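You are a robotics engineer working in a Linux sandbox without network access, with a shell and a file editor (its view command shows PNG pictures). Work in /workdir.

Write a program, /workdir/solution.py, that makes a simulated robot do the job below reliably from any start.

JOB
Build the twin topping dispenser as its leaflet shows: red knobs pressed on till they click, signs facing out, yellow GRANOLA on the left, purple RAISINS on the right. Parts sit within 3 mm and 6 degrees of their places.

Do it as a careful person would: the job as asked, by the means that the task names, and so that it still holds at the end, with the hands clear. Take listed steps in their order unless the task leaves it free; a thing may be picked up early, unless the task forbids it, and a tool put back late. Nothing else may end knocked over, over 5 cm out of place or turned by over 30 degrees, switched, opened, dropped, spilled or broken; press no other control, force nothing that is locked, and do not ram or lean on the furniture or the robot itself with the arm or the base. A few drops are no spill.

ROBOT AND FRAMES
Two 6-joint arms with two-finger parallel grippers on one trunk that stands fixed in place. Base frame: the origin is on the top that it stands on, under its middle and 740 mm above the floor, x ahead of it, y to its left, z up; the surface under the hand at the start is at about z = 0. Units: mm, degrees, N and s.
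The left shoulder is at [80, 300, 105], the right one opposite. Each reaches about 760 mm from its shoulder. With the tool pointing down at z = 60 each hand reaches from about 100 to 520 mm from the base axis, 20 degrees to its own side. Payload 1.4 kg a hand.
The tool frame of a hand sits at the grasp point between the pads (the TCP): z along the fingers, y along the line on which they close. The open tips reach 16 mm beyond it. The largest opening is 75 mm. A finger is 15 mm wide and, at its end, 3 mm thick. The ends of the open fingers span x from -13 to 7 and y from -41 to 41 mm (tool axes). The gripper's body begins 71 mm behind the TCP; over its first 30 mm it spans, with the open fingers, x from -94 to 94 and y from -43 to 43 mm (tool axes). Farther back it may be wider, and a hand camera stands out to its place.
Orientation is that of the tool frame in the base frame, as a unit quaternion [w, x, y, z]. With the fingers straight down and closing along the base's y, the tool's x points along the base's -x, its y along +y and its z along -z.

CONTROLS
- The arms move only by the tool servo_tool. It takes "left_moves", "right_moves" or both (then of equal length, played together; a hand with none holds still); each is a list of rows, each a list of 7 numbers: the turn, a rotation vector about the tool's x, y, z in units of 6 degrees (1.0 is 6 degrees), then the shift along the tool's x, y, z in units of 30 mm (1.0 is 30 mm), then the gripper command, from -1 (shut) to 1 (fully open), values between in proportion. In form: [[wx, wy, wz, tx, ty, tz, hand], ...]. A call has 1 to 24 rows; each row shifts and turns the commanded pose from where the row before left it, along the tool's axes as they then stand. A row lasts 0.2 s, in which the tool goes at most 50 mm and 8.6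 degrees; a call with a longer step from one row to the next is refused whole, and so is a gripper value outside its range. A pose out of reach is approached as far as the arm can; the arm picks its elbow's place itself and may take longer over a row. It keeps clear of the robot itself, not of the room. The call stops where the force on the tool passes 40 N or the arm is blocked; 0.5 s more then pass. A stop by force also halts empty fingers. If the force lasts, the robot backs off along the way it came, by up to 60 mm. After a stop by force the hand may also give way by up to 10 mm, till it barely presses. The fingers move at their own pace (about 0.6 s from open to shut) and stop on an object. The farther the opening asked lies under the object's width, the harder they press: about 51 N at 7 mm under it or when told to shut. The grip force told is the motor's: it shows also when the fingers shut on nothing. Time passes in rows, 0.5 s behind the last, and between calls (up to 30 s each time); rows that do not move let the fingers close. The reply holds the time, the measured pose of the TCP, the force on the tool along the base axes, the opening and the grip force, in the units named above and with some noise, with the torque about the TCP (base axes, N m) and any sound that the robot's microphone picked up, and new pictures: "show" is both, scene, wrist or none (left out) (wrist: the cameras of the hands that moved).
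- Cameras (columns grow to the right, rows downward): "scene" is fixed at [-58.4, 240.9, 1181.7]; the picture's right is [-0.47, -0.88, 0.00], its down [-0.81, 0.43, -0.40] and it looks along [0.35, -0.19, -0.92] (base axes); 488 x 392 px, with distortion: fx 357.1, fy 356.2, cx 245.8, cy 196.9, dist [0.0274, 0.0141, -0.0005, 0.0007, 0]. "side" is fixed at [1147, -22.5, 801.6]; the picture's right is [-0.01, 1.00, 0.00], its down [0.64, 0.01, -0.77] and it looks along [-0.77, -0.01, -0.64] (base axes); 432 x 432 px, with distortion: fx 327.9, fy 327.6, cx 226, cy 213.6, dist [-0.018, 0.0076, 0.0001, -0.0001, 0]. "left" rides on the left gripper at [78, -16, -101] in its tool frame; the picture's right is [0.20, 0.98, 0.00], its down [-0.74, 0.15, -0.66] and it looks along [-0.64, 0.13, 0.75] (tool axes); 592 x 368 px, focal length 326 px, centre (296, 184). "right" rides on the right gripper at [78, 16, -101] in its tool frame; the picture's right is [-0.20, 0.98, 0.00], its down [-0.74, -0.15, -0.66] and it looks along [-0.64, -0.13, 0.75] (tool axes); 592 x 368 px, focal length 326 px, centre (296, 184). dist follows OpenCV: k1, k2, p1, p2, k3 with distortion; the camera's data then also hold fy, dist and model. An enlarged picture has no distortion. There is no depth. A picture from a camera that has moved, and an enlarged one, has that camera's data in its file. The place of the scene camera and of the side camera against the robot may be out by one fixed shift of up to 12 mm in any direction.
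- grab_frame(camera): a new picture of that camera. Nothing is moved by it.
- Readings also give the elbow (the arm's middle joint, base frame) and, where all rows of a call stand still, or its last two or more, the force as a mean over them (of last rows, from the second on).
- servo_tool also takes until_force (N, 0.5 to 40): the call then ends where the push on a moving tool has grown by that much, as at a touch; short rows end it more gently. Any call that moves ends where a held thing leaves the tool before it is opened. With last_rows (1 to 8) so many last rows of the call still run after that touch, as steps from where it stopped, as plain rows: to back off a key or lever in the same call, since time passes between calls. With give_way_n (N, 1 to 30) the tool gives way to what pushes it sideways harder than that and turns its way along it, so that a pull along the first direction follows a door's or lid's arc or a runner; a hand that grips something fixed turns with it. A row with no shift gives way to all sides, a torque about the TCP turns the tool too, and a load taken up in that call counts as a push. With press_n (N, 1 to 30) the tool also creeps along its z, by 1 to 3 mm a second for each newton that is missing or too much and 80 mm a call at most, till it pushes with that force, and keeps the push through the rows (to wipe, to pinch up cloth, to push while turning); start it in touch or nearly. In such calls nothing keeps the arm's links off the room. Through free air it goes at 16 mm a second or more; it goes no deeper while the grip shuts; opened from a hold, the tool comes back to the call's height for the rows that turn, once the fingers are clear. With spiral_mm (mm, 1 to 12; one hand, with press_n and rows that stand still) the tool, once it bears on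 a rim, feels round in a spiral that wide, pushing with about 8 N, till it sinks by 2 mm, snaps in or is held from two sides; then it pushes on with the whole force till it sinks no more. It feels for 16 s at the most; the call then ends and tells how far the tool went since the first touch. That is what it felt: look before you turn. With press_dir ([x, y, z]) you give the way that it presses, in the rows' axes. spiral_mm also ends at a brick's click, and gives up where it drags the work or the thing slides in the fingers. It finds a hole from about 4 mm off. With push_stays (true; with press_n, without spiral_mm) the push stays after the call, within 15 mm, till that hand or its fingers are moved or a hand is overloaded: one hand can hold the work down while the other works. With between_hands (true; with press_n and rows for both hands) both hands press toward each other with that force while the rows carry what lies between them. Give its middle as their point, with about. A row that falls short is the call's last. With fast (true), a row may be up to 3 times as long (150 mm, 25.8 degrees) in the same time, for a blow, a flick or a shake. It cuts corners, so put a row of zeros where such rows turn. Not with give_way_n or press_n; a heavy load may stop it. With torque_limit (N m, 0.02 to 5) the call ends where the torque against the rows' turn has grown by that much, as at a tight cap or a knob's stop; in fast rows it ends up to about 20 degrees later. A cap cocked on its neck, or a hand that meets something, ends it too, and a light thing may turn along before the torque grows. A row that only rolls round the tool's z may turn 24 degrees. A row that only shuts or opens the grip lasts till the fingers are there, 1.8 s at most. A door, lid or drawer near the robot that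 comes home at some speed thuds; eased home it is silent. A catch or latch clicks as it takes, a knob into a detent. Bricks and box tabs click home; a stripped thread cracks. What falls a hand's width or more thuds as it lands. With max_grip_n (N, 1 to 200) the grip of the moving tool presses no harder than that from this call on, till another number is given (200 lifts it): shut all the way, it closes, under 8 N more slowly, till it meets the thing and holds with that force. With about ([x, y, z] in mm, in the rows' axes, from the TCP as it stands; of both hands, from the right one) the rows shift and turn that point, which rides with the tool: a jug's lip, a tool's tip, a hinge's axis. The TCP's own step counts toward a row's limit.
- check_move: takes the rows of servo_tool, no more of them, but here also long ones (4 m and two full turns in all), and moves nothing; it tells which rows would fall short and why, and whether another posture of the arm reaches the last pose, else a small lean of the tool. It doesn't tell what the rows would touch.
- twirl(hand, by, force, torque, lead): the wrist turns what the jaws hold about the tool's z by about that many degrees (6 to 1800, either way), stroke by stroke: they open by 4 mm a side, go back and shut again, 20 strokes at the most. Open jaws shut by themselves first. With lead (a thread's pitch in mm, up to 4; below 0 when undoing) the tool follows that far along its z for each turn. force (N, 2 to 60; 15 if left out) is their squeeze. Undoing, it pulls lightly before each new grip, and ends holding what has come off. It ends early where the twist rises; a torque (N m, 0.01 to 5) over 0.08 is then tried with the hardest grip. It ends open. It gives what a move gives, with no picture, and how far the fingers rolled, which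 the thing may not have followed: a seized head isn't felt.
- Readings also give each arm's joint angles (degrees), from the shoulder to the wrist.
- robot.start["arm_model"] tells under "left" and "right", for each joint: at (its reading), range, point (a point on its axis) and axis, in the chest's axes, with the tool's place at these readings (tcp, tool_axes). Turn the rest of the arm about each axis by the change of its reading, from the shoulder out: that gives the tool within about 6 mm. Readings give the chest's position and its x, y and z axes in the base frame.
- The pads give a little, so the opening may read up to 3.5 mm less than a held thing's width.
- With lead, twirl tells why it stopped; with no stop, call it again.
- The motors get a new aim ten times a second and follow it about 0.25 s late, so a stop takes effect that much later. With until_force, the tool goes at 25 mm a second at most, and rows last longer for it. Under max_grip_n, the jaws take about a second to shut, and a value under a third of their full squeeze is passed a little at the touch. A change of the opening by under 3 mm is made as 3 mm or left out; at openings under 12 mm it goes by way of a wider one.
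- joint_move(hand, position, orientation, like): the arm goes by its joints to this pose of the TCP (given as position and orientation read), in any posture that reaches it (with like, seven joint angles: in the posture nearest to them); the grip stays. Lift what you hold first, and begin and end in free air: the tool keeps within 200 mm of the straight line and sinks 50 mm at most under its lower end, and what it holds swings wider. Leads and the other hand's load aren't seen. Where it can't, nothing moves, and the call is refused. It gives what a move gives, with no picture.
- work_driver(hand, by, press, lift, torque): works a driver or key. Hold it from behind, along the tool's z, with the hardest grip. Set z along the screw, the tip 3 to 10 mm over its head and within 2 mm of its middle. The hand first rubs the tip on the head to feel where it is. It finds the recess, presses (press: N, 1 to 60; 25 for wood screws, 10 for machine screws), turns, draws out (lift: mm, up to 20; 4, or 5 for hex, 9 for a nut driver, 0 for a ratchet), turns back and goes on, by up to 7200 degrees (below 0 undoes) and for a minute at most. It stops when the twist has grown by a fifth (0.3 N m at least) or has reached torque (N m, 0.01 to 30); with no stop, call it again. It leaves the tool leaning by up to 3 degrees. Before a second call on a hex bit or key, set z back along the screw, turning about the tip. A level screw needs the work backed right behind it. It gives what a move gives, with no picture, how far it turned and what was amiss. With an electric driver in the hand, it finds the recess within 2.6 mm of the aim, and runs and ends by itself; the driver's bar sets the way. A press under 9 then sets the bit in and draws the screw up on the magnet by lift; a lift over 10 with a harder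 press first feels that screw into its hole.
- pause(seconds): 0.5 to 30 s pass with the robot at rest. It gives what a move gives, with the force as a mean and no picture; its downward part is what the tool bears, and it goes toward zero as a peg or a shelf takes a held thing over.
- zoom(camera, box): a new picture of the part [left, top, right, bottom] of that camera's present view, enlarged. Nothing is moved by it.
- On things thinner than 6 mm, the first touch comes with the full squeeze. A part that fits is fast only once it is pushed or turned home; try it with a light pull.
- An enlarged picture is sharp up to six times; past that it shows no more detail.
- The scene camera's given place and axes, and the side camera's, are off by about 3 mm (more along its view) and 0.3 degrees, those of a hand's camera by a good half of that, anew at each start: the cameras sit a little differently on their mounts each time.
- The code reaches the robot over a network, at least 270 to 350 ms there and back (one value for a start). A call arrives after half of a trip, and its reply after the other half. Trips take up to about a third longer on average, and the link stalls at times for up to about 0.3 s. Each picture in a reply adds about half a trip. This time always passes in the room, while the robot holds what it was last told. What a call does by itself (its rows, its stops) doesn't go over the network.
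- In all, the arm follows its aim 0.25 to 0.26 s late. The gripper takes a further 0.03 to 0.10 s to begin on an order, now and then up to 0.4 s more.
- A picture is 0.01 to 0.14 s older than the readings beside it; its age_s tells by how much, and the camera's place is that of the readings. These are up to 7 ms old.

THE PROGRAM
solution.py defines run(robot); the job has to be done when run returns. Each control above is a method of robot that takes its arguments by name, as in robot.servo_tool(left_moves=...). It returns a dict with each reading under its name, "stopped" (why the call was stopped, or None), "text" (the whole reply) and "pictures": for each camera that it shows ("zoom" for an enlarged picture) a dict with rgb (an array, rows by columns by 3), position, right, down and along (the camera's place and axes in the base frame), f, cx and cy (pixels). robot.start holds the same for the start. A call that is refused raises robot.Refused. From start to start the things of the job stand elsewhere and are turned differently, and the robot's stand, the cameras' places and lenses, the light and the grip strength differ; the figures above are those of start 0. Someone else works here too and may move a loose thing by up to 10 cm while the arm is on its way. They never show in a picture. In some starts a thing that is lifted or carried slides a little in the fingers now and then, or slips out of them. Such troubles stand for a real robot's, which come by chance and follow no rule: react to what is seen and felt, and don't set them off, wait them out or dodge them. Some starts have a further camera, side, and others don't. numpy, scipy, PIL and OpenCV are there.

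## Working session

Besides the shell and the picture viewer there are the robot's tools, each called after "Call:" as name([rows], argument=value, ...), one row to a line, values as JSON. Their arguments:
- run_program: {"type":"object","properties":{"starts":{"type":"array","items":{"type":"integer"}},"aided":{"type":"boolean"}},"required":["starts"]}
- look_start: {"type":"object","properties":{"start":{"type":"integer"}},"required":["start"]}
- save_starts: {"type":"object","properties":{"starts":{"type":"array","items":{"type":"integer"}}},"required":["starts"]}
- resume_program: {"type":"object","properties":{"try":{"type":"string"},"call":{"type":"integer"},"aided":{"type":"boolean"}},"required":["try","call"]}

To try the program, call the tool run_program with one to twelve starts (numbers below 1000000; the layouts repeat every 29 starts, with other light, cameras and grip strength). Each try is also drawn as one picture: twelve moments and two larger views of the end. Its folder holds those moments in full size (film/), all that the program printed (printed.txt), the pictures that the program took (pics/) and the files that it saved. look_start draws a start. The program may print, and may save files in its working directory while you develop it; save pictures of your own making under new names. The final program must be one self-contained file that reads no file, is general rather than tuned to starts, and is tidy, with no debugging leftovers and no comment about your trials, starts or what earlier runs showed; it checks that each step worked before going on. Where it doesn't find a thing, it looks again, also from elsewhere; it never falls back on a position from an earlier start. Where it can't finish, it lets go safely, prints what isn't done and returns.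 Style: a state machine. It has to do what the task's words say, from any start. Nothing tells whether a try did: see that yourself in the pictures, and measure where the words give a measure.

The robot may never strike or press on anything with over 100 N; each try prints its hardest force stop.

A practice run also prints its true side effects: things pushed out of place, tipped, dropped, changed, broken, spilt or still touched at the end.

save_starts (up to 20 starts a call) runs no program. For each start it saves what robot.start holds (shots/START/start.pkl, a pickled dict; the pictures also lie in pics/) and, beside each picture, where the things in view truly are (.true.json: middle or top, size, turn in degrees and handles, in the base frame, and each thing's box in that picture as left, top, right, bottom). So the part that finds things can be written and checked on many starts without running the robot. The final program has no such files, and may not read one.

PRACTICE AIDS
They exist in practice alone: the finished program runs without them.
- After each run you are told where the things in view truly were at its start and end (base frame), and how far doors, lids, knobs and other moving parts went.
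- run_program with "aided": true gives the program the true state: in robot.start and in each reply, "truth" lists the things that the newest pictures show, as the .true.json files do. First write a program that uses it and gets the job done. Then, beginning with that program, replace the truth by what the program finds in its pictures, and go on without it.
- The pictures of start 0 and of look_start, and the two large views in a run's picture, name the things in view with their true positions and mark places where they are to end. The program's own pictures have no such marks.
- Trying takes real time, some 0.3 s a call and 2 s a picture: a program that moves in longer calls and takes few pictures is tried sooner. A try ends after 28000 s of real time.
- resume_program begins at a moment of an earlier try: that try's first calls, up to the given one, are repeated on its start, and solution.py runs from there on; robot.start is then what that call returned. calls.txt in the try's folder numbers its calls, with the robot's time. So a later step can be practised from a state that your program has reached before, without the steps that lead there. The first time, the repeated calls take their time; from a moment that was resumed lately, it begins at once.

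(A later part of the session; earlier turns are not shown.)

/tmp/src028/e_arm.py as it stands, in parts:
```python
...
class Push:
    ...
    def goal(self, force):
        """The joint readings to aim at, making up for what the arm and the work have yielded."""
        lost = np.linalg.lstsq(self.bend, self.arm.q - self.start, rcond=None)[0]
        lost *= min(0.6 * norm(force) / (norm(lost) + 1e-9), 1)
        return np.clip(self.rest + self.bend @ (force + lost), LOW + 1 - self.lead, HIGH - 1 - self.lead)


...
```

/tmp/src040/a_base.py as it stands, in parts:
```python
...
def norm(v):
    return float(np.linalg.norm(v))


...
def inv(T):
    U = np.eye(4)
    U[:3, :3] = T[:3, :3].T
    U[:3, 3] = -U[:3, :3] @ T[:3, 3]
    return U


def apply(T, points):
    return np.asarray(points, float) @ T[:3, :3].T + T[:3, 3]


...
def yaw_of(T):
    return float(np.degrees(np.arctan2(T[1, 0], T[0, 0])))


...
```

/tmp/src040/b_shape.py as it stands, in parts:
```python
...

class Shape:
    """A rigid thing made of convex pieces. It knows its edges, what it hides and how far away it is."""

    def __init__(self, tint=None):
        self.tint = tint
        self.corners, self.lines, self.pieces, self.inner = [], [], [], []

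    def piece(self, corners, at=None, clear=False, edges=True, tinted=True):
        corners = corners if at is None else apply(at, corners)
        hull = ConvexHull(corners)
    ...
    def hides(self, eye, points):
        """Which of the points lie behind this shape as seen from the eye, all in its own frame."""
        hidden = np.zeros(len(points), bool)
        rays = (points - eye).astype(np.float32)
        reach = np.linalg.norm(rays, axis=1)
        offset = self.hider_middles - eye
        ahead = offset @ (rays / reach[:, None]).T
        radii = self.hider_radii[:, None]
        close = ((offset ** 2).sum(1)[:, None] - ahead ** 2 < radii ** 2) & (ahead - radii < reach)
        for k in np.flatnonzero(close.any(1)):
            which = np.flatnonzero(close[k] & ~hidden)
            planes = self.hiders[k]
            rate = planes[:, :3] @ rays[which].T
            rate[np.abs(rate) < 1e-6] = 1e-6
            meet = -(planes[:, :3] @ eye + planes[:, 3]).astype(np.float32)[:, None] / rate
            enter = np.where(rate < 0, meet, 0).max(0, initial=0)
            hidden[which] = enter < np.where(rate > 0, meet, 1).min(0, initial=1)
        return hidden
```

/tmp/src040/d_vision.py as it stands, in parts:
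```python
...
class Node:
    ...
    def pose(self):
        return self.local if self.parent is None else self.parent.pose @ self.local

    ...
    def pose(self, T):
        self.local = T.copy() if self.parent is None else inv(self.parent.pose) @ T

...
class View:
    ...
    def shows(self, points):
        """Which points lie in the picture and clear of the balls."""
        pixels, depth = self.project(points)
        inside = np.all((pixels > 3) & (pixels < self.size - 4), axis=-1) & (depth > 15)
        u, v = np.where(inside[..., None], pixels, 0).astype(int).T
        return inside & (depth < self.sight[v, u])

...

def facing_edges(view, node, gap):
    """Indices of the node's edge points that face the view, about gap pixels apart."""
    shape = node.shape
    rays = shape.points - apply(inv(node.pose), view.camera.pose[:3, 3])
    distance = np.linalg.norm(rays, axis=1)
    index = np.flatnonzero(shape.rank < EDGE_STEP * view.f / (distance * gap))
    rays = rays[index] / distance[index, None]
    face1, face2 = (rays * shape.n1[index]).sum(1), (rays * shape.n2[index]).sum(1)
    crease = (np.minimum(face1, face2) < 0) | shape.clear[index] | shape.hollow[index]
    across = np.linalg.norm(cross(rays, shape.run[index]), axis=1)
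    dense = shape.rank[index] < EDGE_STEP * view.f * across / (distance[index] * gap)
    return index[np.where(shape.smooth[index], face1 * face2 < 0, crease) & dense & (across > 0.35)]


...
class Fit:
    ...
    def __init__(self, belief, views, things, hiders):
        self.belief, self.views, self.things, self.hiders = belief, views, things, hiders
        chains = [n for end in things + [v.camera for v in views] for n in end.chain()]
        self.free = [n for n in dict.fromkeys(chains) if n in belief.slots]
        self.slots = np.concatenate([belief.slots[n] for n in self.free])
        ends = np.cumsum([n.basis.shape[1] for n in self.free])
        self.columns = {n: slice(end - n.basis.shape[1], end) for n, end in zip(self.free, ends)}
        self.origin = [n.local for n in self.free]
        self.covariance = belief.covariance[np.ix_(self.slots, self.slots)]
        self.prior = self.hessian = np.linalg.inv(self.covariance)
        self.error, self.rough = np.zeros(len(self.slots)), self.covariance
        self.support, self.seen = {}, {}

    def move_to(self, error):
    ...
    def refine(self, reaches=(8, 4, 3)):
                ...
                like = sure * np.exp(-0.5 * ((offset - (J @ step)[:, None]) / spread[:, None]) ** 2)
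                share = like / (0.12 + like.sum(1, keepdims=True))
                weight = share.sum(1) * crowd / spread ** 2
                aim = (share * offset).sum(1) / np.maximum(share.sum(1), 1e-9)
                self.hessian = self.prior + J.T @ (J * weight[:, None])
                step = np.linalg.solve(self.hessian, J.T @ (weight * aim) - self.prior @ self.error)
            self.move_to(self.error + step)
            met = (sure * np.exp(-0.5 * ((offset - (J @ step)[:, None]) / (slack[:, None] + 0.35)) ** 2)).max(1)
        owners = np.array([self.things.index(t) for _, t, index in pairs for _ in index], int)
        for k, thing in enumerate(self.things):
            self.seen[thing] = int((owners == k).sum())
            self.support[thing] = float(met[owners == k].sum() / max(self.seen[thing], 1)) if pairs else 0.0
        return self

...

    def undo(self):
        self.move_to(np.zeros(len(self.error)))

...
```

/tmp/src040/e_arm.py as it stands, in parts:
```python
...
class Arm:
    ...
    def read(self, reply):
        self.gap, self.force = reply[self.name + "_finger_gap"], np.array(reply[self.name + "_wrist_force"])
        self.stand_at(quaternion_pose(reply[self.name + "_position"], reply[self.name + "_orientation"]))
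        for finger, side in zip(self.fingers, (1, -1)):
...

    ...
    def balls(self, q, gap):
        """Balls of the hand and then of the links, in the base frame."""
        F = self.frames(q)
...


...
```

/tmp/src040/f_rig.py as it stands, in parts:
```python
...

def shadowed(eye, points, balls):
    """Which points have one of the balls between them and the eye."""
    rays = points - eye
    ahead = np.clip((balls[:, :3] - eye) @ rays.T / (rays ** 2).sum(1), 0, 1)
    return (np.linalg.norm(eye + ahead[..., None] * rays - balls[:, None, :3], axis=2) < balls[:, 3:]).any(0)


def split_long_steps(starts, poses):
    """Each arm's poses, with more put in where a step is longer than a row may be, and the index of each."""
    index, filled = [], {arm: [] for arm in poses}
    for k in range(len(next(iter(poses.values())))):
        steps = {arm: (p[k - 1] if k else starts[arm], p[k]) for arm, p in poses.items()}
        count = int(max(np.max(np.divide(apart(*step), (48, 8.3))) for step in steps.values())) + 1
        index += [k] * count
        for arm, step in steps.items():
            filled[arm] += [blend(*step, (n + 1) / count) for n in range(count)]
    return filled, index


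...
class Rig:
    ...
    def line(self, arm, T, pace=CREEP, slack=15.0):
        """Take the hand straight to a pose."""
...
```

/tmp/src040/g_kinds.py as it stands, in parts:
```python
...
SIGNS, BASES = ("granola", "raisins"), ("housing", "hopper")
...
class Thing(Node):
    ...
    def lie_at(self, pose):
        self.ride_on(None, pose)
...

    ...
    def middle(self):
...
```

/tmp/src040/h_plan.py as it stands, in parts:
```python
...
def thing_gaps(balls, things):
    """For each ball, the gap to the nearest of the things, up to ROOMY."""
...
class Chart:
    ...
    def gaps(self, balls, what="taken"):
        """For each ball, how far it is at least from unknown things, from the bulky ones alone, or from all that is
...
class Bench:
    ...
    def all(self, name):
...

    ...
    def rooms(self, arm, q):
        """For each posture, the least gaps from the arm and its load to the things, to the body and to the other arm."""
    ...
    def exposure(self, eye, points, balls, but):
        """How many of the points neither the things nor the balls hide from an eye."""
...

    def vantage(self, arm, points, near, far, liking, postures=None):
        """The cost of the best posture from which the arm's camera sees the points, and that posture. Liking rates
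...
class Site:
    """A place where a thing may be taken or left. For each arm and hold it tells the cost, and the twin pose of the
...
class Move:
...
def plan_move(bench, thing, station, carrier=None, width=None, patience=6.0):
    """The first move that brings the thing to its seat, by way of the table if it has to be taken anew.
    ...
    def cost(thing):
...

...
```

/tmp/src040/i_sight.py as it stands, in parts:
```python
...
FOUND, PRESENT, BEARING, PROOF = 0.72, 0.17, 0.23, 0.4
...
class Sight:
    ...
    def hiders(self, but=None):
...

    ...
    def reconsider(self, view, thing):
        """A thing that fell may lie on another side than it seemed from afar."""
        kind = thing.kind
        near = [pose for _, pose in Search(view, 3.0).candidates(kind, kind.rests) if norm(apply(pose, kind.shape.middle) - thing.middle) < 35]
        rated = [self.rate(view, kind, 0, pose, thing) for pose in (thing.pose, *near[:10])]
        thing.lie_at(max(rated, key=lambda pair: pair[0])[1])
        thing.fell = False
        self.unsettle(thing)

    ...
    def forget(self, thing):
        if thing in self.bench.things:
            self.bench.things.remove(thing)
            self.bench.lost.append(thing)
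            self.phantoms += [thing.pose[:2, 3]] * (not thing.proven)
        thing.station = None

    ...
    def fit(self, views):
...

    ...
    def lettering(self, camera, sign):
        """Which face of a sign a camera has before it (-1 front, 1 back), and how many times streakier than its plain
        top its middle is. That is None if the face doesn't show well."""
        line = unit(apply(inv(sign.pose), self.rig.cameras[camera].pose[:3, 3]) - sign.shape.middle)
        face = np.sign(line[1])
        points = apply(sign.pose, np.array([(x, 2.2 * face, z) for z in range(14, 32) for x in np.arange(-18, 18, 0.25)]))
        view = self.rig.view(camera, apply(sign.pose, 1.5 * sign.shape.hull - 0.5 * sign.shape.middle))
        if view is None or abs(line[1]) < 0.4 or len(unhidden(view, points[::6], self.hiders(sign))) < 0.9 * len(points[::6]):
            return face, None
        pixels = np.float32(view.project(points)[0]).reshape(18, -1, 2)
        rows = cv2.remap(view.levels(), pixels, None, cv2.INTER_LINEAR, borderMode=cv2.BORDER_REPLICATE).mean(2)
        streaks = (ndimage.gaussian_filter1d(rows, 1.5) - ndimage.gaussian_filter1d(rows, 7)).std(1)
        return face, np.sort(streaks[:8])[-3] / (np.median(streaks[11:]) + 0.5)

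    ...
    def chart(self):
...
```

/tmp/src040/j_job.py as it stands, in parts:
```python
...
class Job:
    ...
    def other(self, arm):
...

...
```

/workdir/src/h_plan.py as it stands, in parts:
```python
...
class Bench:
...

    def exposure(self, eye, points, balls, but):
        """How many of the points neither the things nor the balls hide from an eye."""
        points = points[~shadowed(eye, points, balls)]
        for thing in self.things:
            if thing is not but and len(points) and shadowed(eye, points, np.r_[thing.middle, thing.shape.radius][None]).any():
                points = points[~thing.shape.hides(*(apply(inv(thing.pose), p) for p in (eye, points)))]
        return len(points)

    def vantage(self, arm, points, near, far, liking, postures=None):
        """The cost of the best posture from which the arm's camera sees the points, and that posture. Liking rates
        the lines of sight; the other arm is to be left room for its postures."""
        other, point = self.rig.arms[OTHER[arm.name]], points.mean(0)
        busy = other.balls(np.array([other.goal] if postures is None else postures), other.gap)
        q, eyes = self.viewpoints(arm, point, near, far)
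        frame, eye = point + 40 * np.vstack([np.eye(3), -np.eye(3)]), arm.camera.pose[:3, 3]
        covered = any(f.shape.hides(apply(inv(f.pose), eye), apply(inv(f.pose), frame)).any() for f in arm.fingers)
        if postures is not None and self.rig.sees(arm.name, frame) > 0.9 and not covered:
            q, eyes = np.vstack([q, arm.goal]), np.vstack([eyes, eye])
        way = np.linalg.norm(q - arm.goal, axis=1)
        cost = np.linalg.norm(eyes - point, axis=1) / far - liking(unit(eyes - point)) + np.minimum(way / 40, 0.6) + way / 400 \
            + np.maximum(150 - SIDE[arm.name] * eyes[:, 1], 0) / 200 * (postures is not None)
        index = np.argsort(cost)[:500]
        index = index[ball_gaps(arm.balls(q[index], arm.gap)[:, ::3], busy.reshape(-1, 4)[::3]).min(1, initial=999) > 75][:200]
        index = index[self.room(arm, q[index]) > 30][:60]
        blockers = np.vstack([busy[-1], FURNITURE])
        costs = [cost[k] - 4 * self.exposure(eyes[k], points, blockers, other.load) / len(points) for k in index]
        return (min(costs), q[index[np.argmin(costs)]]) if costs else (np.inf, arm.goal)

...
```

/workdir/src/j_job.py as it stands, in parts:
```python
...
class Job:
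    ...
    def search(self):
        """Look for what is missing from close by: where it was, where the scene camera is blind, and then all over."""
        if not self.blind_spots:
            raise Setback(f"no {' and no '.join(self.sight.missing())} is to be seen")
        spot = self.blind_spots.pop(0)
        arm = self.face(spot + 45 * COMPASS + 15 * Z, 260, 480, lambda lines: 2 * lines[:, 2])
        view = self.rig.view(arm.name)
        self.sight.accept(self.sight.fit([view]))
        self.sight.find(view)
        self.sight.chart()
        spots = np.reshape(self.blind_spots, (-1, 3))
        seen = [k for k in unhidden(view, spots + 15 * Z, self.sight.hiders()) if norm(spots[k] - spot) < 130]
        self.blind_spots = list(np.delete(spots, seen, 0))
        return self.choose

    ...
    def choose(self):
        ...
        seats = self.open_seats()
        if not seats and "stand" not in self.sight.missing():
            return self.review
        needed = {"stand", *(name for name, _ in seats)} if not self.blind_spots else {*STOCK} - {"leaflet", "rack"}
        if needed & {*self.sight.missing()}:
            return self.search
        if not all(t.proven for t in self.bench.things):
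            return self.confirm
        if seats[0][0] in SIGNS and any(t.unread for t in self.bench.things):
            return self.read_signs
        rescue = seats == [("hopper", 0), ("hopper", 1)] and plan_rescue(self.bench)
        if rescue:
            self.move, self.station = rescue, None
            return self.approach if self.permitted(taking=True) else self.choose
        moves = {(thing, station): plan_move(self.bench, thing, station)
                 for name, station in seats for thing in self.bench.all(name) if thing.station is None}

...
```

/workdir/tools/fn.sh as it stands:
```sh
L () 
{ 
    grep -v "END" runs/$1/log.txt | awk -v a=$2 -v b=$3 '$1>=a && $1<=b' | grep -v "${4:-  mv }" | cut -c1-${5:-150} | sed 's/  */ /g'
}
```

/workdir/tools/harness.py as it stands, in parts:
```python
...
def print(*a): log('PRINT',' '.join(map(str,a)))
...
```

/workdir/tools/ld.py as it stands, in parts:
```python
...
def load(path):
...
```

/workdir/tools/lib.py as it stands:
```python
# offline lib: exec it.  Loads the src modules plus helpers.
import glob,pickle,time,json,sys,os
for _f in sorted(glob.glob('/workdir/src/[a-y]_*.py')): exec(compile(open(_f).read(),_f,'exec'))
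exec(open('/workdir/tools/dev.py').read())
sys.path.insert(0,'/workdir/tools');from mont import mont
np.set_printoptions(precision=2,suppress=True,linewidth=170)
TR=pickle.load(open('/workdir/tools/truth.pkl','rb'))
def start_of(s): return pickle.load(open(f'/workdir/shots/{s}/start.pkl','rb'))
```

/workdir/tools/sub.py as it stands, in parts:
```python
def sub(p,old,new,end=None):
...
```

```bash
cd /workdir && sed -n 86,100p src/b_shape.py; grep -n "fit.seen\[" src/*.py | cut -c1-190; . tools/fn.sh; L 040_start67 195 600 "  mv \|proof" 150 | grep -v " look" | head -60
```

```text
        points = swept(profile, sides, stretch)
        for k in range(sides):
            self.piece(points[:, [k - 1, k]].reshape(-1, 3), edges=False)

    def finish(self):
        V = np.array(self.corners)
        self.lower, self.upper = V.min(0), V.max(0)
        self.middle, self.radius = (self.lower + self.upper) / 2, norm(self.upper - self.lower) / 2
        self.hull = V[ConvexHull(V).vertices]
        opaque = [p for p in self.pieces if p[1]]
        self.hiders = [p[0].astype(np.float32) for p in opaque]
        self.hider_middles = np.array([(p[2].max(0) + p[2].min(0)) / 2 for p in opaque])
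        self.hider_radii = np.array([norm(np.ptp(p[2], axis=0)) / 2 for p in opaque])
        self.sample_edges(V)
        self.skin = spread_out(np.vstack([self.points, self.inner]), int(15 + 0.7 * self.radius))
src/i_sight.py:185:            support = fit.support[node] * min(fit.seen[node] / max(20, 0.4 * kind.shape.radius), 1)
src/i_sight.py:252:            if fit.seen[stand] > 60 and fit.support[stand] < 0.33:
src/i_sight.py:322:            if fit.seen[each] > least and fit.support[each] < PRESENT * each.kind.clarity:
src/i_sight.py:328:            each.proven &= each is thing or fit.seen[each] < 60 + 140 * bears or fit.support[each] >= floor
src/i_sight.py:337:            thing.proven |= fit.seen[thing] > 25 and fit.support[thing] > PROOF * thing.kind.clarity and not thing.fell
src/j_job.py:155:                if thing.parent is None and fit.seen[thing] > 12 and fit.support[thing] < least * thing.kind.clarity:
src/j_job.py:233:                if sum(fit.support[t] * fit.seen[t] for t in fit.things) > 0.3 * sum(fit.seen.values()) + 20:
src/j_job.py:236:                    for thing in [t for t in fit.things if fit.seen[t] > 15]:
 207.1 c90 CHANGE [-0.0 -0.0 -1.8 -7.3 -1.0 0.0]
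 207.1 c91 CHANGE [-0.0 -0.0 -4.4 -4.6 -0.2 0.0]
 207.1 c91 PRINT approach: the pan isn't where it was
 207.1 c91 == recover pan right st 0 cost 1.9 w 27 [120.0 -25.0 40.0] [0.0 1.5 0.7] cpu 33
 207.1 c91 FORGET pan [178.9 49.6 10.7]
 207.1 c91 == survey cpu 33
 222.1 c103 ADD pan [213.8 77.9 10.7] 1.31 
 222.1 c103 == choose cpu 36
 222.1 c103 == confirm cpu 37
 240.9 c106 RATE pan 0.57
 240.9 c106 RATE pan 0.58
 240.9 c106 RATE pan 0.57
 240.9 c106 RATE pan 0.32
 240.9 c106 RATE pan 0.19
 240.9 c106 RATE pan 0.13
 240.9 c106 RATE pan 0.13
 240.9 c106 RATE pan 0.09
 240.9 c106 RATE pan 0.13
 240.9 c106 RATE pan 0.12
 240.9 c107 RATE pan 0.62
 240.9 c107 == choose cpu 41
 240.9 c109 == approach pan right st 0 relay cost 7.0 w 27 [ 0.0 0.0 20.0] [0.0 0.0 0.0] cpu 44
 260.0 c114 == grasp pan right st 0 relay cost 7.0 w 27 [ 0.0 0.0 20.0] [0.0 0.0 0.0] cpu 44
 269.1 c120 == carry pan right st 0 relay cost 7.0 w 29 [ 0.0 0.0 20.0] [0.0 0.0 0.0] cpu 44
 284.0 c126 == set_down pan right st 0 relay cost 7.0 w 29 [ 0.0 0.0 20.0] [0.0 0.0 0.0] cpu 46
 291.9 c133 == choose cpu 46
 291.9 c135 == approach pan right st 0 cost 2.1 w 27 [120.0 -25.0 40.0] [0.0 1.5 0.7] cpu 47
 309.8 c141 == grasp pan right st 0 cost 2.1 w 27 [120.0 -25.0 40.0] [0.0 1.5 0.7] cpu 47
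 318.9 c147 == carry pan right st 0 cost 2.1 w 28 [120.0 -25.0 40.0] [0.0 1.5 0.7] cpu 47
 338.9 c154 == line_up pan right st 0 cost 0.9 w 28 [120.0 -25.0 40.0] [0.0 1.5 0.7] cpu 49
 340.2 c158 CHANGE [ 2.1 0.5 -0.5 1.1 0.5 2.5]
 340.2 c158 miss [120.0 -25.0 40.0] 1.21 [ 1.6 -0.4 0.1 1.4 1.0 3.1] Terr [0.5 0.5 0.6] tilt 0/0 yaw -1/0
 340.2 c158 == line_up pan right st 0 cost 0.9 w 28 [120.0 -25.0 40.0] [0.0 1.5 0.7] cpu 50
 346.8 c162 miss [ 0.0 -8.0 40.0] 0.63 [-0.2 0.2 -0.2 -0.0 -2.7 2.2] Terr [0.9 1.3 0.4] tilt 2/0 yaw -1/0
 346.8 c162 == line_up pan right st 0 cost 0.9 w 28 [120.0 -25.0 40.0] [0.0 1.5 0.7] cpu 50
 352.8 c168 CHANGE [ 0.6 -1.1 0.3 0.0 1.4 -1.1]
 352.8 c168 miss [ 0.0 -8.0 10.0] 0.80 [ 0.5 -0.8 0.5 -1.0 1.0 -2.2] Terr [ 0.8 -0.3 1.8] tilt 1/0 yaw -1/0
 357.6 c173 miss [ 0.0 -8.0 10.0] 0.34 [ 0.0 -0.1 -0.3 0.4 0.6 -0.1] Terr [1.3 0.1 1.7] tilt 2/0 yaw -2/0
 357.6 c173 == insert pan right st 0 cost 0.9 w 28 [120.0 -25.0 40.0] [0.0 1.5 0.7] cpu 52
 365.0 c177 == release pan right st 0 cost 0.9 w 28 [120.0 -25.0 40.0] [0.0 1.5 0.7] cpu 52
 368.4 c179 == inspect pan right st 0 cost 0.9 w 28 [120.0 -25.0 40.0] [0.0 1.5 0.7] cpu 52
 368.4 c182 PRINT pan 0: [ 0.4 -0.2 -0.3 0.1 0.0 -0.8] TRUE [ 0.3 -0.9 0.4] yaw -1 tilt 0
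 368.4 c182 == choose cpu 53
 368.4 c182 == choose cpu 54
 368.4 c182 == choose cpu 55
 368.4 c182 == choose cpu 57
 368.4 c182 PRINT choose: no hand can bring the pan to its place
 368.4 c182 == recover pan left st 1 cost inf w 27 [ 0.0 -87.0 18.0] [0.0 1.5 0.7] cpu 58
 368.4 c182 == survey cpu 58
 394.7 c195 == choose cpu 59
 394.7 c195 == confirm cpu 59
 411.3 c198 RATE pan 0.48
 411.3 c198 RATE pan 0.45
 411.3 c198 RATE pan 0.48
 411.3 c198 RATE pan 0.36
 411.3 c198 RATE pan 0.28
 411.3 c199 RATE pan 0.45
 411.3 c199 == choose cpu 72
 411.3 c199 PRINT choose: no hand can bring the pan to its place
 411.3 c199 == recover pan left st 1 cost inf w 27 [ 0.0 -87.0 18.0] [0.0 1.5 0.7] cpu 73
```

```bash
cd /workdir && . tools/fn.sh; L 040_start67 490 720 "  mv \|proof" 130 | grep -v " look\|RATE\|miss\|CHANGE" | head -24; ls runs/040_start67/job1[78]*.pkl runs/040_start67/job2[2-6]*.pkl; cat > /tmp/r3.py <<'E'
exec(open('/workdir/tools/ld.py').read())
job=load('/workdir/runs/040_start67/job182.pkl');b=job.bench
for t in b.things:
    if t.kind.name in('pan','stand','housing'): print(t.kind.name,t.station,t.middle.round(),round(yaw_of(t.pose)))
p=[t for t in b.all('pan') if t.station is None][0]
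for d in (0,12):
    b.daring=d
    s=Site(b,p,p.kind.holds,p.pose);e=Site(b,p,p.kind.holds,station=1)
    print(d,'source',np.isfinite(s.cost).sum(1),s.cost.min(1),'seat',np.isfinite(e.cost).sum(1),e.cost.min(1),plan_move(b,p,1).cost)
E
python /tmp/r3.py
```

```text
 493.8 c229 == choose cpu 101
 493.8 c229 PRINT choose: no hand can bring the pan to its place
 493.8 c229 == recover pan left st 1 cost inf w 27 [ 0.0 -87.0 18.0] [0.0 1.5 0.7] cpu 102
 493.8 c229 == survey cpu 102
 520.6 c240 == choose cpu 103
 520.6 c240 == confirm cpu 103
 537.6 c244 == choose cpu 115
 537.6 c246 == approach pan right st 1 cost 6.8 w 27 [-120.0 -25.0 40.0] [0.0 1.5 0.7] cpu 115
 560.7 c252 == grasp pan right st 1 cost 6.8 w 27 [-120.0 -25.0 40.0] [0.0 1.5 0.7] cpu 116
 570.1 c258 == carry pan right st 1 cost 6.8 w 29 [-120.0 -25.0 40.0] [0.0 1.5 0.7] cpu 116
 591.0 c265 == line_up pan right st 1 cost 1.5 w 29 [-120.0 -25.0 40.0] [0.0 1.5 0.7] cpu 118
 592.3 c269 == line_up pan right st 1 cost 1.5 w 29 [-120.0 -25.0 40.0] [0.0 1.5 0.7] cpu 119
 598.9 c273 == line_up pan right st 1 cost 1.5 w 29 [-120.0 -25.0 40.0] [0.0 1.5 0.7] cpu 120
 603.8 c278 == insert pan right st 1 cost 1.5 w 29 [-120.0 -25.0 40.0] [0.0 1.5 0.7] cpu 120
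 612.2 c283 == release pan right st 1 cost 1.5 w 29 [-120.0 -25.0 40.0] [0.0 1.5 0.7] cpu 120
 615.7 c285 == inspect pan right st 1 cost 1.5 w 29 [-120.0 -25.0 40.0] [0.0 1.5 0.7] cpu 120
 615.7 c288 PRINT pan 1: [ 0.1 -0.0 0.7 0.5 0.2 -0.3] TRUE [ 1.5 -0.9 0.4] yaw 0 tilt 0
 615.7 c288 == choose cpu 121
 615.7 c290 == approach chute right st 1 cost 1.6 w 57 [ 0.0 0.0 62.0] [ 0.0 0.0 16.0] cpu 122
 630.1 c297 == grasp chute right st 1 cost 1.6 w 57 [ 0.0 0.0 62.0] [ 0.0 0.0 16.0] cpu 123
 638.1 c302 == carry chute right st 1 cost 1.6 w 57 [ 0.0 0.0 62.0] [ 0.0 0.0 16.0] cpu 123
 648.0 c308 == line_up chute right st 1 cost 1.6 w 57 [ 0.0 0.0 62.0] [ 0.0 0.0 16.0] cpu 124
 649.1 c312 == line_up chute right st 1 cost 1.6 w 57 [ 0.0 0.0 62.0] [ 0.0 0.0 16.0] cpu 124
 656.2 c320 == insert chute right st 1 cost 1.6 w 57 [ 0.0 0.0 62.0] [ 0.0 0.0 16.0] cpu 125
runs/040_start67/job173.pkl
runs/040_start67/job177.pkl
runs/040_start67/job182.pkl
runs/040_start67/job225.pkl
runs/040_start67/job229.pkl
runs/040_start67/job240.pkl
runs/040_start67/job244.pkl
runs/040_start67/job258.pkl
runs/040_start67/job265.pkl
runs/040_start67/job269.pkl
stand None [ 287. -356.   54.] 87
pan 0 [ 310. -423.   20.] 87
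housing None [ 140. -373.   20.] 76
housing None [  63. -113.   20.] 105
pan None [213.  76.   8.] 47
0 source [0 0] [inf inf] seat [0 7] [ inf 1.59] inf
12 source [0 0] [inf inf] seat [0 7] [ inf 1.59] inf
```

```bash
cd /workdir && python - <<'E'
exec(open('/workdir/tools/sub.py').read())
sub('b','''        self.hider_radii = np.array([norm(np.ptp(p[2], axis=0)) / 2 for p in opaque])
''','''        self.hider_radii = np.array([norm(np.ptp(p[2], axis=0)) / 2 for p in opaque])
        self.panes = [p[0].astype(np.float32) for p in self.pieces if not p[1]]
''')
sub('b','''            planes = self.hiders[k]
''','''            hidden[which] = pierce(self.hiders[k], eye, rays[which])
        return hidden

    def veils(self, eye, points):
        """Which of the points show only dimly, through a clear wall."""
        dim = np.zeros(len(points), bool)
        for planes in self.panes:
            dim |= pierce(planes, eye, points - eye)
        return dim
@@''','''        return hidden''')
s=open('src/b_shape.py').read();s=s[:s.index('@@')];open('src/b_shape.py','w').write(s)
sub('b','''class Shape:
''','''def pierce(planes, eye, rays):
    """Which rays from the eye meet a convex piece before they end."""
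    rate = planes[:, :3] @ rays.T
    rate[np.abs(rate) < 1e-6] = 1e-6
    meet = -(planes[:, :3] @ eye + planes[:, 3]).astype(np.float32)[:, None] / rate
    return np.where(rate < 0, meet, 0).max(0, initial=0) < np.where(rate > 0, meet, 1).min(0, initial=1)


class Shape:
''')
sub('d','''def facing_edges(''','''def obscured(eye, points, nodes):
    """Which points the nodes hide from an eye or let show only dimly."""
    found = np.zeros(len(points), bool)
    for node in nodes:
        if shadowed(eye, points[~found], np.r_[apply(node.pose, node.shape.middle), node.shape.radius][None]).any():
            local = [apply(inv(node.pose), p) for p in (eye, points[~found])]
            found[~found] = node.shape.hides(*local) | node.shape.veils(*local)
    return found


def facing_edges(''')
s=open('src/f_rig.py').read();a=s.index('def shadowed');b=s.index('def split_long_steps');sh=s[a:b];open('src/f_rig.py','w').write(s[:a]+s[b:])
sub('d','def obscured(',sh+'def obscured(')
sub('d','''        owners = np.array([self.things.index(t) for _, t, index in pairs for _ in index], int)
''','''        self.pairs, self.met = pairs, met
        owners = np.array([self.things.index(t) for _, t, index in pairs for _ in index], int)
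''')
sub('d','''        self.support, self.seen = {}, {}
''','''        self.support, self.seen, self.pairs, self.met = {}, {}, [], np.zeros(0)
''')
sub('d','''    def undo(self):''','''    def lacks(self, thing, count, share):
        """Whether more than count of a thing's edge points lie in plain sight, and less than a share of them is met."""
        if self.seen[thing] <= count or self.support[thing] >= share:
            return False
        clear = [node for node in self.hiders if node.shape.panes and node is not thing]
        plain = np.concatenate([~obscured(view.camera.pose[:3, 3], apply(t.pose, t.shape.points[index]), clear) & (t is thing)
                                for view, t, index in self.pairs])
        return plain.sum() > count and self.met[plain].mean() < share

    def undo(self):''')
sub('i','if fit.seen[stand] > 60 and fit.support[stand] < 0.33:','if fit.lacks(stand, 60, 0.33):')
sub('i','if fit.seen[each] > least and fit.support[each] < PRESENT * each.kind.clarity:','if fit.lacks(each, least, PRESENT * each.kind.clarity):')
sub('i','each.proven &= each is thing or fit.seen[each] < 60 + 140 * bears or fit.support[each] >= floor','each.proven &= each is thing or not fit.lacks(each, 60 + 140 * bears, floor)')
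sub('j','if thing.parent is None and fit.seen[thing] > 12 and fit.support[thing] < least * thing.kind.clarity:','if thing.parent is None and fit.lacks(thing, 12, least * thing.kind.clarity):')
sub('i','''        thing.lie_at(max(rated, key=lambda pair: pair[0])[1])''','''        thing.lie_at(max(rated, key=lambda pair: pair[0] * (1.15 if pair[1][2, 2] > 0.9 else 1))[1])''')
sub('i','''            self.phantoms += [thing.pose[:2, 3]] * (not thing.proven)''','''            if not thing.proven and not any(t.parent is thing for t in self.bench.things):
                self.phantoms.append(thing.pose[:2, 3])''')
sub('j','''        if not self.blind_spots:
            raise''','''        if not self.blind_spots:
            self.sight.phantoms = []
            raise''')
sub('h','''    def exposure(''','''    def exposure(self, eye, points, balls, but):
        """How many of the points neither the things nor the balls keep from an eye."""
        points = points[~shadowed(eye, points, balls)]
        return (~obscured(eye, points, [t for t in self.things if t is not but])).sum()

''','''    def vantage(''')
sub('h','''        index = np.argsort(cost)[:500]
''','''        screens = [t for t in self.things if t is not other.load and norm(t.middle - point) > 20]
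        index = np.argsort(cost + 2 * obscured(point, eyes, screens))[:500]
''')
sub('i','''        if view is None or abs(line[1]) < 0.4 or''','''        if view is None or abs(line[1]) < 0.4 or view.shows(points).mean() < 0.9 \\
                or obscured(view.camera.pose[:3, 3], points[::6], self.hiders(sign)).mean() > 0.1:
''','''            return face, None''')
sub('j','''        if seats[0][0] in SIGNS and any(t.unread for t in self.bench.things):''','''        if any(t.unread for t in self.bench.things):''')
E
sed -n '/def lettering/,/def doubts/p' src/i_sight.py; grep -n "def shadowed" -A6 src/d_vision.py; tail -22 src/b_shape.py; grep -n "unread" src/*.py
```

```text
    def lettering(self, camera, sign):
        """Which face of a sign a camera has before it (-1 front, 1 back), and how many times streakier than its plain
        top its middle is. That is None if the face doesn't show well."""
        line = unit(apply(inv(sign.pose), self.rig.cameras[camera].pose[:3, 3]) - sign.shape.middle)
        face = np.sign(line[1])
        points = apply(sign.pose, np.array([(x, 2.2 * face, z) for z in range(14, 32) for x in np.arange(-18, 18, 0.25)]))
        view = self.rig.view(camera, apply(sign.pose, 1.5 * sign.shape.hull - 0.5 * sign.shape.middle))
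        if view is None or abs(line[1]) < 0.4 or view.shows(points).mean() < 0.9 \
                or obscured(view.camera.pose[:3, 3], points[::6], self.hiders(sign)).mean() > 0.1:
            return face, None
        pixels = np.float32(view.project(points)[0]).reshape(18, -1, 2)
        rows = cv2.remap(view.levels(), pixels, None, cv2.INTER_LINEAR, borderMode=cv2.BORDER_REPLICATE).mean(2)
        streaks = (ndimage.gaussian_filter1d(rows, 1.5) - ndimage.gaussian_filter1d(rows, 7)).std(1)
        return face, np.sort(streaks[:8])[-3] / (np.median(streaks[11:]) + 0.5)

    def doubts(self, thing):
161:def shadowed(eye, points, balls):
162-    """Which points have one of the balls between them and the eye."""
163-    rays = points - eye
164-    ahead = np.clip((balls[:, :3] - eye) @ rays.T / (rays ** 2).sum(1), 0, 1)
165-    return (np.linalg.norm(eye + ahead[..., None] * rays - balls[:, None, :3], axis=2) < balls[:, 3:]).any(0)
166-
167-
        return ndimage.map_coordinates(self.field, cells, order=1) + np.linalg.norm(points - near, axis=-1)

    def hides(self, eye, points):
        """Which of the points lie behind this shape as seen from the eye, all in its own frame."""
        hidden = np.zeros(len(points), bool)
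        rays = (points - eye).astype(np.float32)
        reach = np.linalg.norm(rays, axis=1)
        offset = self.hider_middles - eye
        ahead = offset @ (rays / reach[:, None]).T
        radii = self.hider_radii[:, None]
        close = ((offset ** 2).sum(1)[:, None] - ahead ** 2 < radii ** 2) & (ahead - radii < reach)
        for k in np.flatnonzero(close.any(1)):
            which = np.flatnonzero(close[k] & ~hidden)
            hidden[which] = pierce(self.hiders[k], eye, rays[which])
        return hidden

    def veils(self, eye, points):
        """Which of the points show only dimly, through a clear wall."""
        dim = np.zeros(len(points), bool)
        for planes in self.panes:
            dim |= pierce(planes, eye, points - eye)
        return dim
src/g_kinds.py:144:        self.handled = self.fell = self.tumbled = self.unread = self.proven = self.stuck = False
src/g_kinds.py:148:        self.tumbled, self.unread = pose[2, 2] < 0.9, self.kind.name in SIGNS
src/j_job.py:204:        sign = next(t for t in self.bench.things if t.unread)
src/j_job.py:217:        sign.unread, self.misreads = False, 0
src/j_job.py:276:        if any(t.unread for t in self.bench.things):
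```

```bash
cd /workdir && . tools/fn.sh; L 040_start74 262 335 "proof" 170 | grep -v " look" | head -44; echo ....; L 040_start81 1160 1192 "proof" 170 | head -24
```

```text
 271.7 c116 mv l n24 lag [-0.1 -0.1 0.4 -3.6 1.3 -2.4] F [-0.4 -1.8 -3.6] gap 74.9
 271.7 c116 == choose cpu 66
 284.3 c117 mv r n24 lag [-0.4 -0.1 0.0 -2.2 2.4 0.1] F [-2.4 1.4 -5.2] gap 37.2
 284.3 c119 == approach pan left st 1 cost 21.4 w 27 [-120.0 -25.0 40.0] [0.0 1.5 0.7] cpu 73
 289.8 c120 mv l n17 lag [ -1.2 2.5 0.1 -6.8 -0.0 -13.5] F [1.5 0.9 6.8] gap 45.0
 289.8 c120 PRINT approach: the left arm is held back
 289.8 c120 == recover pan left st 1 cost 21.4 w 27 [-120.0 -25.0 40.0] [0.0 1.5 0.7] cpu 74
 290.9 c121 mv l n1 lag [-0.0 0.3 -0.0 -0.2 0.3 -1.1] F [0.7 1.1 2.7] gap 45.0
 292.9 c122 mv l n6 lag [ 0.1 0.1 0.1 -0.2 1.1 0.7] F [ 0.2 0.2 -0.1] gap 45.0
 292.9 c122 == survey cpu 74
 300.9 c124 mv l n30 lag [-0.3 -0.2 0.0 -0.4 0.6 -0.8] F [0.1 2.7 3.0] gap 45.0
 305.2 c125 mv r n17 lag [-0.3 -0.0 -0.1 1.1 2.5 1.2] F [ 2.6 1.3 -6.3] gap 37.2
 305.2 c134 == choose cpu 75
 305.2 c136 == approach pan left st 1 cost 22.2 w 27 [-120.0 -25.0 40.0] [0.0 1.5 0.7] cpu 83
 328.3 c138 mv l n31 lag [ -1.7 2.6 -0.6 -5.7 -2.8 -16.8] F [-0.3 0.0 4.2] gap 45.0
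 328.3 c138 PRINT approach: the left arm is held back
 328.3 c138 == recover pan left st 1 cost 22.2 w 27 [-120.0 -25.0 40.0] [0.0 1.5 0.7] cpu 83
 329.5 c139 mv l n1 lag [ 0.0 0.5 0.1 -2.4 2.8 -1.6] F [-0.3 0.9 -1.0] gap 45.0
 331.6 c140 mv l n6 lag [ 0.4 0.4 0.4 -3.1 3.6 -3.9] F [-0.6 -0.3 -0.7] gap 45.0
 331.6 c140 == survey cpu 83
....
1160.8 c761 mv l n1 lag [ 0.0 0.1 0.0 -0.6 -0.5 0.1] F [ 1.1 -0.9 0.0] gap 2.5
1162.0 c762 mv l n2 lag [ 0.0 0.1 0.0 -0.5 -0.3 -0.2] F [ 1.4 -1.3 -0.6] gap 2.5
1162.0 c762 == release hopper left st 0 cost 0.6 w 4 [ 0.0 0.0 34.0] [0.0 0.0 0.0] cpu 145
1163.5 c763 mv l n1 lag [-0.2 0.1 -0.1 0.7 0.2 0.3] F [ 1.1 -0.3 1.5] gap 14.5
1165.6 c764 mv l n6 lag [ 0.1 -0.0 -0.3 -0.7 -0.8 -0.6] F [-1.4 0.6 -2.0] gap 14.5
1165.6 c764 == inspect hopper left st 0 cost 0.6 w 4 [ 0.0 0.0 34.0] [0.0 0.0 0.0] cpu 145
1165.6 c767 look129 le+ri+si 1.3s d [-0.0 0.1 0.2 -0.0 -0.5 0.1] *3024/0.38 sta 301/0.50 whe 75/0.16 hop 272/0.28
1165.6 c767 PRINT hopper 0: [-0.0 0.1 0.2 -0.0 -0.4 0.1] TRUE [-0. -1.1 -0.6] yaw 0 tilt 0
1165.6 c767 == choose cpu 147
1165.6 c769 == approach hopper right st 1 relay cost 6.5 w 2 [ 0.0 0.0 20.0] [0.0 0.0 0.0] cpu 150
1176.3 c770 mv r n14 lag [ 0.1 0.9 -0.0 -2.2 -0.7 -4.8] F [-0.9 0.1 -0.5] gap 20.7
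1177.4 c771 mv r n1 lag [-0.2 -0.7 0.1 2.5 1.2 2.6] F [-4.2 0.3 -2.3] gap 20.7
1177.4 c772 look130 ri 0.2s d [-0.0 0.0 -0.2 0.0 -0.5 -0.0] *489/0.25 
1180.8 c773 mv r n9 lag [ 0.0 0.2 -0.0 -0.1 0.2 0.7] F [ 6.9 -2.7 3.7] gap 20.7
1180.8 c774 CHANGE [ 0.0 -0.0 2.6 1.0 -10.9 -0.0]
1180.8 c774 look131 ri 0.2s d [-0.0 -0.0 -0.0 0.1 -0.1 -0.0] *777/0.08 
1180.8 c776 look132 ri+le+si 0.5s d [ 0.0 0.0 0.2 1.4 -0.1 -0.0] *3157/0.32 
1180.8 c776 == grasp hopper right st 1 relay cost 6.5 w 2 [ 0.0 0.0 20.0] [0.0 0.0 0.0] cpu 152
1184.7 c777 mv r n3 lag [-0.0 0.5 0.1 2.8 -0.4 -6.9] F [0.0 0.0 2.5] gap 20.7
1186.2 c778 mv r n4 lag [ 0.6 2.7 -0.1 -0.0 -0.4 -22.1] F [1.5 0.0 6.3] gap 20.7
1186.2 c778 PRINT grasp: the right arm is held back
1186.2 c778 == recover hopper right st 1 relay cost 6.5 w 2 [ 0.0 0.0 20.0] [0.0 0.0 0.0] cpu 152
1187.4 c779 mv r n1 lag [-0.0 0.4 -0.1 0.5 -1.2 -1.0] F [-7.4 1.6 -2.8] gap 20.7
1189.8 c780 mv r n8 lag [ 0.0 -0.8 -0.3 1.7 -1.3 6.8] F [ 2.9 -0.2 0.5] gap 20.7
```

```bash
cd /workdir && . tools/fn.sh; L 040_start81 1560 1670 "  mv \|proof" 190 | head -50
```

```text
1561.1 c1051 look194 ri 0.1s d [-0.0 -0.0 -0.3 0.3 0.1 0.0] *104/0.58 sta 79/0.44
1561.1 c1051 == grasp cover right st 1 cost 0.1 w 23 [ 0.0 0.0 24.0] [0.0 0.0 0.0] cpu 197
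1568.8 c1056 == carry cover right st 1 cost 0.1 w 24 [ 0.0 0.0 24.0] [0.0 0.0 0.0] cpu 197
1568.8 c1057 look195 ri 0.1s d [-0.0 -0.6 0.3 1.7 0.6 -0.5] *170/0.58 sta 73/0.40
1579.7 c1062 look196 ri 0.1s d [ 0.1 0.0 0.2 -0.0 -0.0 0.0] *170/0.59 
1583.2 c1063 == line_up cover right st 1 cost 0.0 w 24 [ 0.0 0.0 24.0] [0.0 0.0 0.0] cpu 198
1584.5 c1067 look197 ri+le+si 0.3s d [-0.3 -0.3 -0.3 -0.3 -0.1 0.2] *542/0.43 whe 57/0.17 hop 1298/0.33
1584.5 c1067 CROSS cover [0.3 0.3 1.2]
1584.5 c1067 miss [ 0.0 0.0 24.0] 1.09 [-0.8 -0.3 -0.1 2.3 -2.5 1.1] Terr [0.3 0.2 0.4] tilt 1/0 yaw 0/0
1584.5 c1067 == line_up cover right st 1 cost 0.0 w 24 [ 0.0 0.0 24.0] [0.0 0.0 0.0] cpu 199
1588.3 c1071 look198 ri+le+si 0.3s d [-0.0 0.1 0.0 -0.2 0.0 0.2] *539/0.55 whe 77/0.18 hop 181/0.32 hop 1329/0.34
1588.3 c1071 miss [ 0.0 0.0 10.0] 0.49 [-0.2 -0.2 -0.2 1.0 -0.0 0.0] Terr [ 0.6 -0.2 -0.5] tilt 0/0 yaw 0/0
1588.3 c1071 == insert cover right st 1 cost 0.0 w 24 [ 0.0 0.0 24.0] [0.0 0.0 0.0] cpu 199
1593.9 c1074 == release cover right st 1 cost 0.0 w 24 [ 0.0 0.0 24.0] [0.0 0.0 0.0] cpu 199
1597.5 c1076 == inspect cover right st 1 cost 0.0 w 24 [ 0.0 0.0 24.0] [0.0 0.0 0.0] cpu 199
1597.5 c1079 look199 ri+le+si 0.4s d [-0.1 -0.1 0.2 -0.5 -0.6 -0.2] *476/0.59 whe 90/0.20
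1597.5 c1079 PRINT cover 1: [ 0.1 -0.1 0.1 0.6 -0.4 -0.2] TRUE [ 1. -1. -1.1] yaw 0 tilt 0
1597.5 c1079 == choose cpu 200
1597.5 c1079 == review cpu 200
1601.7 c1083 look200 ri+si+sc 0.5s d [ 0.0 0.0 -0.0 -0.2 -0.1 0.0] *475/0.54 sta 158/0.58 kno 37/0.36
1601.7 c1086 look201 ri+sc+si 0.6s d [ 0.0 0.0 0.0 -0.0 0.1 0.0] *1601/0.40 sta 274/0.55
1607.6 c1090 look202 ri+le+sc 0.5s d [-0.0 -0.0 -0.1 -0.1 0.1 0.1] *492/0.60 sta 216/0.52
1607.6 c1093 CHANGE [ 0.2 -0.9 -0.0 0.8 -0.0 1.4]
1607.6 c1093 look203 ri+le+sc 0.6s d [ 0.0 0.0 0.0 -0.1 0.0 -0.0] *834/0.39 sta 238/0.52
1616.7 c1097 look204 ri+le+sc 0.7s d [ 0.0 0.1 0.0 0.1 0.2 -0.3] *906/0.33 sta 188/0.47 whe 34/0.17 whe 31/0.26 hop 384/0.30
1616.7 c1097 PRINT hopper 1: [ 0.2 -1.4 0.6 1.9 0.5 2.0] TRUE [ 1. -1.1 -0.6] yaw 0 tilt 0
1616.7 c1097 == choose cpu 204
1616.7 c1097 == choose cpu 206
1616.7 c1097 == choose cpu 209
1616.7 c1097 == choose cpu 211
1616.7 c1097 PRINT the hopper may not sit well, and no hand gets at it
1616.7 c1097 == choose cpu 214
1616.7 c1097 == review cpu 214
1634.0 c1101 look205 ri+si+sc 0.6s d [ 0.0 -0.0 -0.0 0.0 -0.0 -0.0] *487/0.56 sta 482/0.44 whe 33/0.27 hop 759/0.33
1634.0 c1104 look206 ri+si+sc 0.7s d [ 0.0 0.0 -0.0 -0.0 0.0 0.0] *1506/0.41 sta 603/0.45 whe 40/0.30
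1640.0 c1108 look207 ri+le+sc 0.5s d [ 0.0 0.0 -0.0 -0.0 0.1 -0.1] *529/0.56 sta 307/0.41 hop 177/0.32
1640.0 c1111 look208 ri+le+sc 0.6s d [-0.0 -0.0 0.0 0.0 -0.0 0.0] *698/0.43 sta 329/0.41
1648.6 c1115 look209 le+sc+si 0.6s d [ 0.2 0.0 0.2 -0.0 -0.3 0.6] *214/0.57 sta 1068/0.51
1657.9 c1120 look210 le+sc+si 0.7s d [-0.0 0.0 0.0 0.0 -0.1 0.0] *178/0.52 sta 964/0.46 whe 128/0.22 hop 1235/0.35
1657.9 c1120 == finish cpu 219
1669.8 c1122 RSS 287 MB
```

```bash
cd /workdir && . tools/fn.sh; L 040_start74 100 470 "proof\|  mv \| look\|miss\|CHANGE\|RATE\|line_up" 130 | head -50; ls runs/040_start74/job1[0-4]*.pkl; cat > /tmp/r3.py <<'E'
exec(open('/workdir/tools/ld.py').read())
for n in (120,138):
    job=load('/workdir/runs/040_start74/job%d.pkl'%n);b=job.bench;a=job.arms[0]
    print(job.state.__name__,'q',a.q.round(),'goal',a.goal.round(),'tcp',a.hand.pose[:3,3].round(),a.hand.pose[:3,2].round(2),b.rooms(a,np.array([a.q,a.goal])).round())
    B=a.balls(a.q,a.gap)
    print(sorted([(round(thing_gaps(B,[t]).min()),t.kind.name,int(thing_gaps(B,[t]).argmin()),len(B)) for t in b.things])[:3],(B[:,2]-B[:,3]).min(), b.chart.gaps(B).min(),b.chart.gaps(B,'bulky').min(),[(t.middle.round(),t.station) for t in b.all('pan')],b.all('leaflet')[0].pose[:3,3] if b.all('leaflet') else None)
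E
python /tmp/r3.py
```

```text
 100.8 c38 == choose cpu 15
 100.8 c38 == confirm cpu 15
 107.1 c40 == choose cpu 15
 107.1 c40 == confirm cpu 15
 112.5 c42 == choose cpu 16
 112.5 c42 == confirm cpu 16
 115.9 c44 == choose cpu 16
 115.9 c44 == confirm cpu 16
 121.5 c46 == choose cpu 16
 121.5 c48 == approach pan right st 0 relay cost 6.8 w 2 [ 0.0 0.0 20.0] [0.0 0.0 0.0] cpu 24
 140.3 c54 == grasp pan right st 0 relay cost 6.8 w 2 [ 0.0 0.0 20.0] [0.0 0.0 0.0] cpu 25
 148.8 c59 == carry pan right st 0 relay cost 6.8 w 4 [ 0.0 0.0 20.0] [0.0 0.0 0.0] cpu 25
 159.6 c64 == set_down pan right st 0 relay cost 6.3 w 4 [ 0.0 0.0 20.0] [0.0 0.0 0.0] cpu 27
 166.4 c70 == choose cpu 27
 166.4 c72 == approach pan right st 0 cost 1.5 w 27 [120.0 -25.0 18.0] [0.0 1.5 0.7] cpu 32
 181.1 c76 == grasp pan right st 0 cost 1.5 w 27 [120.0 -25.0 18.0] [0.0 1.5 0.7] cpu 32
 189.8 c81 == carry pan right st 0 cost 1.5 w 28 [120.0 -25.0 18.0] [0.0 1.5 0.7] cpu 32
 219.4 c100 == insert pan right st 0 cost 0.1 w 28 [120.0 -25.0 18.0] [0.0 1.5 0.7] cpu 36
 228.8 c106 == release pan right st 0 cost 0.1 w 28 [120.0 -25.0 18.0] [0.0 1.5 0.7] cpu 36
 232.5 c108 == inspect pan right st 0 cost 0.1 w 28 [120.0 -25.0 18.0] [0.0 1.5 0.7] cpu 36
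 232.5 c111 PRINT pan 0: [ 0.2 0.0 0.1 -0.2 0.4 0.7] TRUE [1. 0.1 0.4] yaw 0 tilt 0
 232.5 c111 == choose cpu 36
 232.5 c112 TEXT left hand would fall short: row 3, 4, 5, 6, 7, 8, 9, 10, 11, 12, 13, 14, 15, 16, 17, 18, 19, 20, 21, 22, 23, 24 (
 232.5 c112 == choose cpu 44
 232.5 c113 TEXT left hand would fall short: row 3, 4, 5, 6, 7, 8, 9, 10, 11, 12, 13, 14, 15, 16, 17, 18, 19, 20, 21, 22, 23, 24 (
 232.5 c113 == choose cpu 51
 232.5 c114 TEXT left hand would fall short: row 3, 4, 5, 6, 7, 8, 9, 10, 11, 12, 13, 14, 15, 16, 17, 18, 19, 20, 21, 22, 23, 24 (
 232.5 c114 == choose cpu 58
 232.5 c115 TEXT left hand would fall short: row 3, 4, 5, 6, 7, 8, 9, 10, 11, 12, 13, 14, 15, 16, 17, 18, 19, 20, 21, 22, 23, 24 (
 271.7 c116 == choose cpu 66
 284.3 c119 == approach pan left st 1 cost 21.4 w 27 [-120.0 -25.0 40.0] [0.0 1.5 0.7] cpu 73
 289.8 c120 PRINT approach: the left arm is held back
 289.8 c120 == recover pan left st 1 cost 21.4 w 27 [-120.0 -25.0 40.0] [0.0 1.5 0.7] cpu 74
 292.9 c122 == survey cpu 74
 305.2 c134 == choose cpu 75
 305.2 c136 == approach pan left st 1 cost 22.2 w 27 [-120.0 -25.0 40.0] [0.0 1.5 0.7] cpu 83
 328.3 c138 PRINT approach: the left arm is held back
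 328.3 c138 == recover pan left st 1 cost 22.2 w 27 [-120.0 -25.0 40.0] [0.0 1.5 0.7] cpu 83
 331.6 c140 == survey cpu 83
 339.3 c151 == choose cpu 84
 339.3 c153 == approach cover left st None relay cost 0.0 w 23 [ 0.0 0.0 20.0] [0.0 0.0 0.0] cpu 96
 372.2 c160 == grasp cover left st None relay cost 0.0 w 23 [ 0.0 0.0 20.0] [0.0 0.0 0.0] cpu 98
 381.5 c166 == carry cover left st None relay cost 0.0 w 24 [ 0.0 0.0 20.0] [0.0 0.0 0.0] cpu 98
 388.4 c171 == set_down cover left st None relay cost 0.0 w 24 [ 0.0 0.0 20.0] [0.0 0.0 0.0] cpu 99
 394.4 c176 == choose cpu 99
 394.4 c178 == approach pan left st 1 relay cost 14.0 w 2 [ 0.0 0.0 20.0] [0.0 0.0 0.0] cpu 101
 406.5 c184 == grasp pan left st 1 relay cost 14.0 w 2 [ 0.0 0.0 20.0] [0.0 0.0 0.0] cpu 102
 415.7 c190 == carry pan left st 1 relay cost 14.0 w 4 [ 0.0 0.0 20.0] [0.0 0.0 0.0] cpu 102
 441.0 c200 == set_down pan left st 1 relay cost 8.6 w 4 [ 0.0 0.0 20.0] [0.0 0.0 0.0] cpu 108
 450.9 c210 == choose cpu 108
runs/040_start74/job100.pkl
runs/040_start74/job1012.pkl
runs/040_start74/job1014.pkl
runs/040_start74/job1019.pkl
runs/040_start74/job1023.pkl
runs/040_start74/job1026.pkl
runs/040_start74/job1040.pkl
runs/040_start74/job1045.pkl
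runs/040_start74/job1049.pkl
runs/040_start74/job1057.pkl
runs/040_start74/job106.pkl
runs/040_start74/job1064.pkl
runs/040_start74/job1069.pkl
runs/040_start74/job1079.pkl
runs/040_start74/job1091.pkl
runs/040_start74/job1102.pkl
runs/040_start74/job1108.pkl
runs/040_start74/job111.pkl
runs/040_start74/job1112.pkl
runs/040_start74/job112.pkl
runs/040_start74/job113.pkl
runs/040_start74/job1133.pkl
runs/040_start74/job114.pkl
runs/040_start74/job1143.pkl
runs/040_start74/job1149.pkl
runs/040_start74/job1156.pkl
runs/040_start74/job116.pkl
runs/040_start74/job1161.pkl
runs/040_start74/job1175.pkl
runs/040_start74/job1181.pkl
runs/040_start74/job1185.pkl
runs/040_start74/job1190.pkl
runs/040_start74/job1192.pkl
runs/040_start74/job1197.pkl
runs/040_start74/job1210.pkl
runs/040_start74/job1215.pkl
runs/040_start74/job1218.pkl
runs/040_start74/job1221.pkl
runs/040_start74/job1223.pkl
runs/040_start74/job1227.pkl
runs/040_start74/job134.pklTraceback (most recent call last):
  File "/tmp/r3.py", line 3, in <module>
    job=load('/workdir/runs/040_start74/job%d.pkl'%n);b=job.bench;a=job.arms[0]
  File "<string>", line 11, in load
  File "<string>", line 27, in load_job
FileNotFoundError: [Errno 2] No such file or directory: '/workdir/runs/040_start74/job120.pkl'
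```

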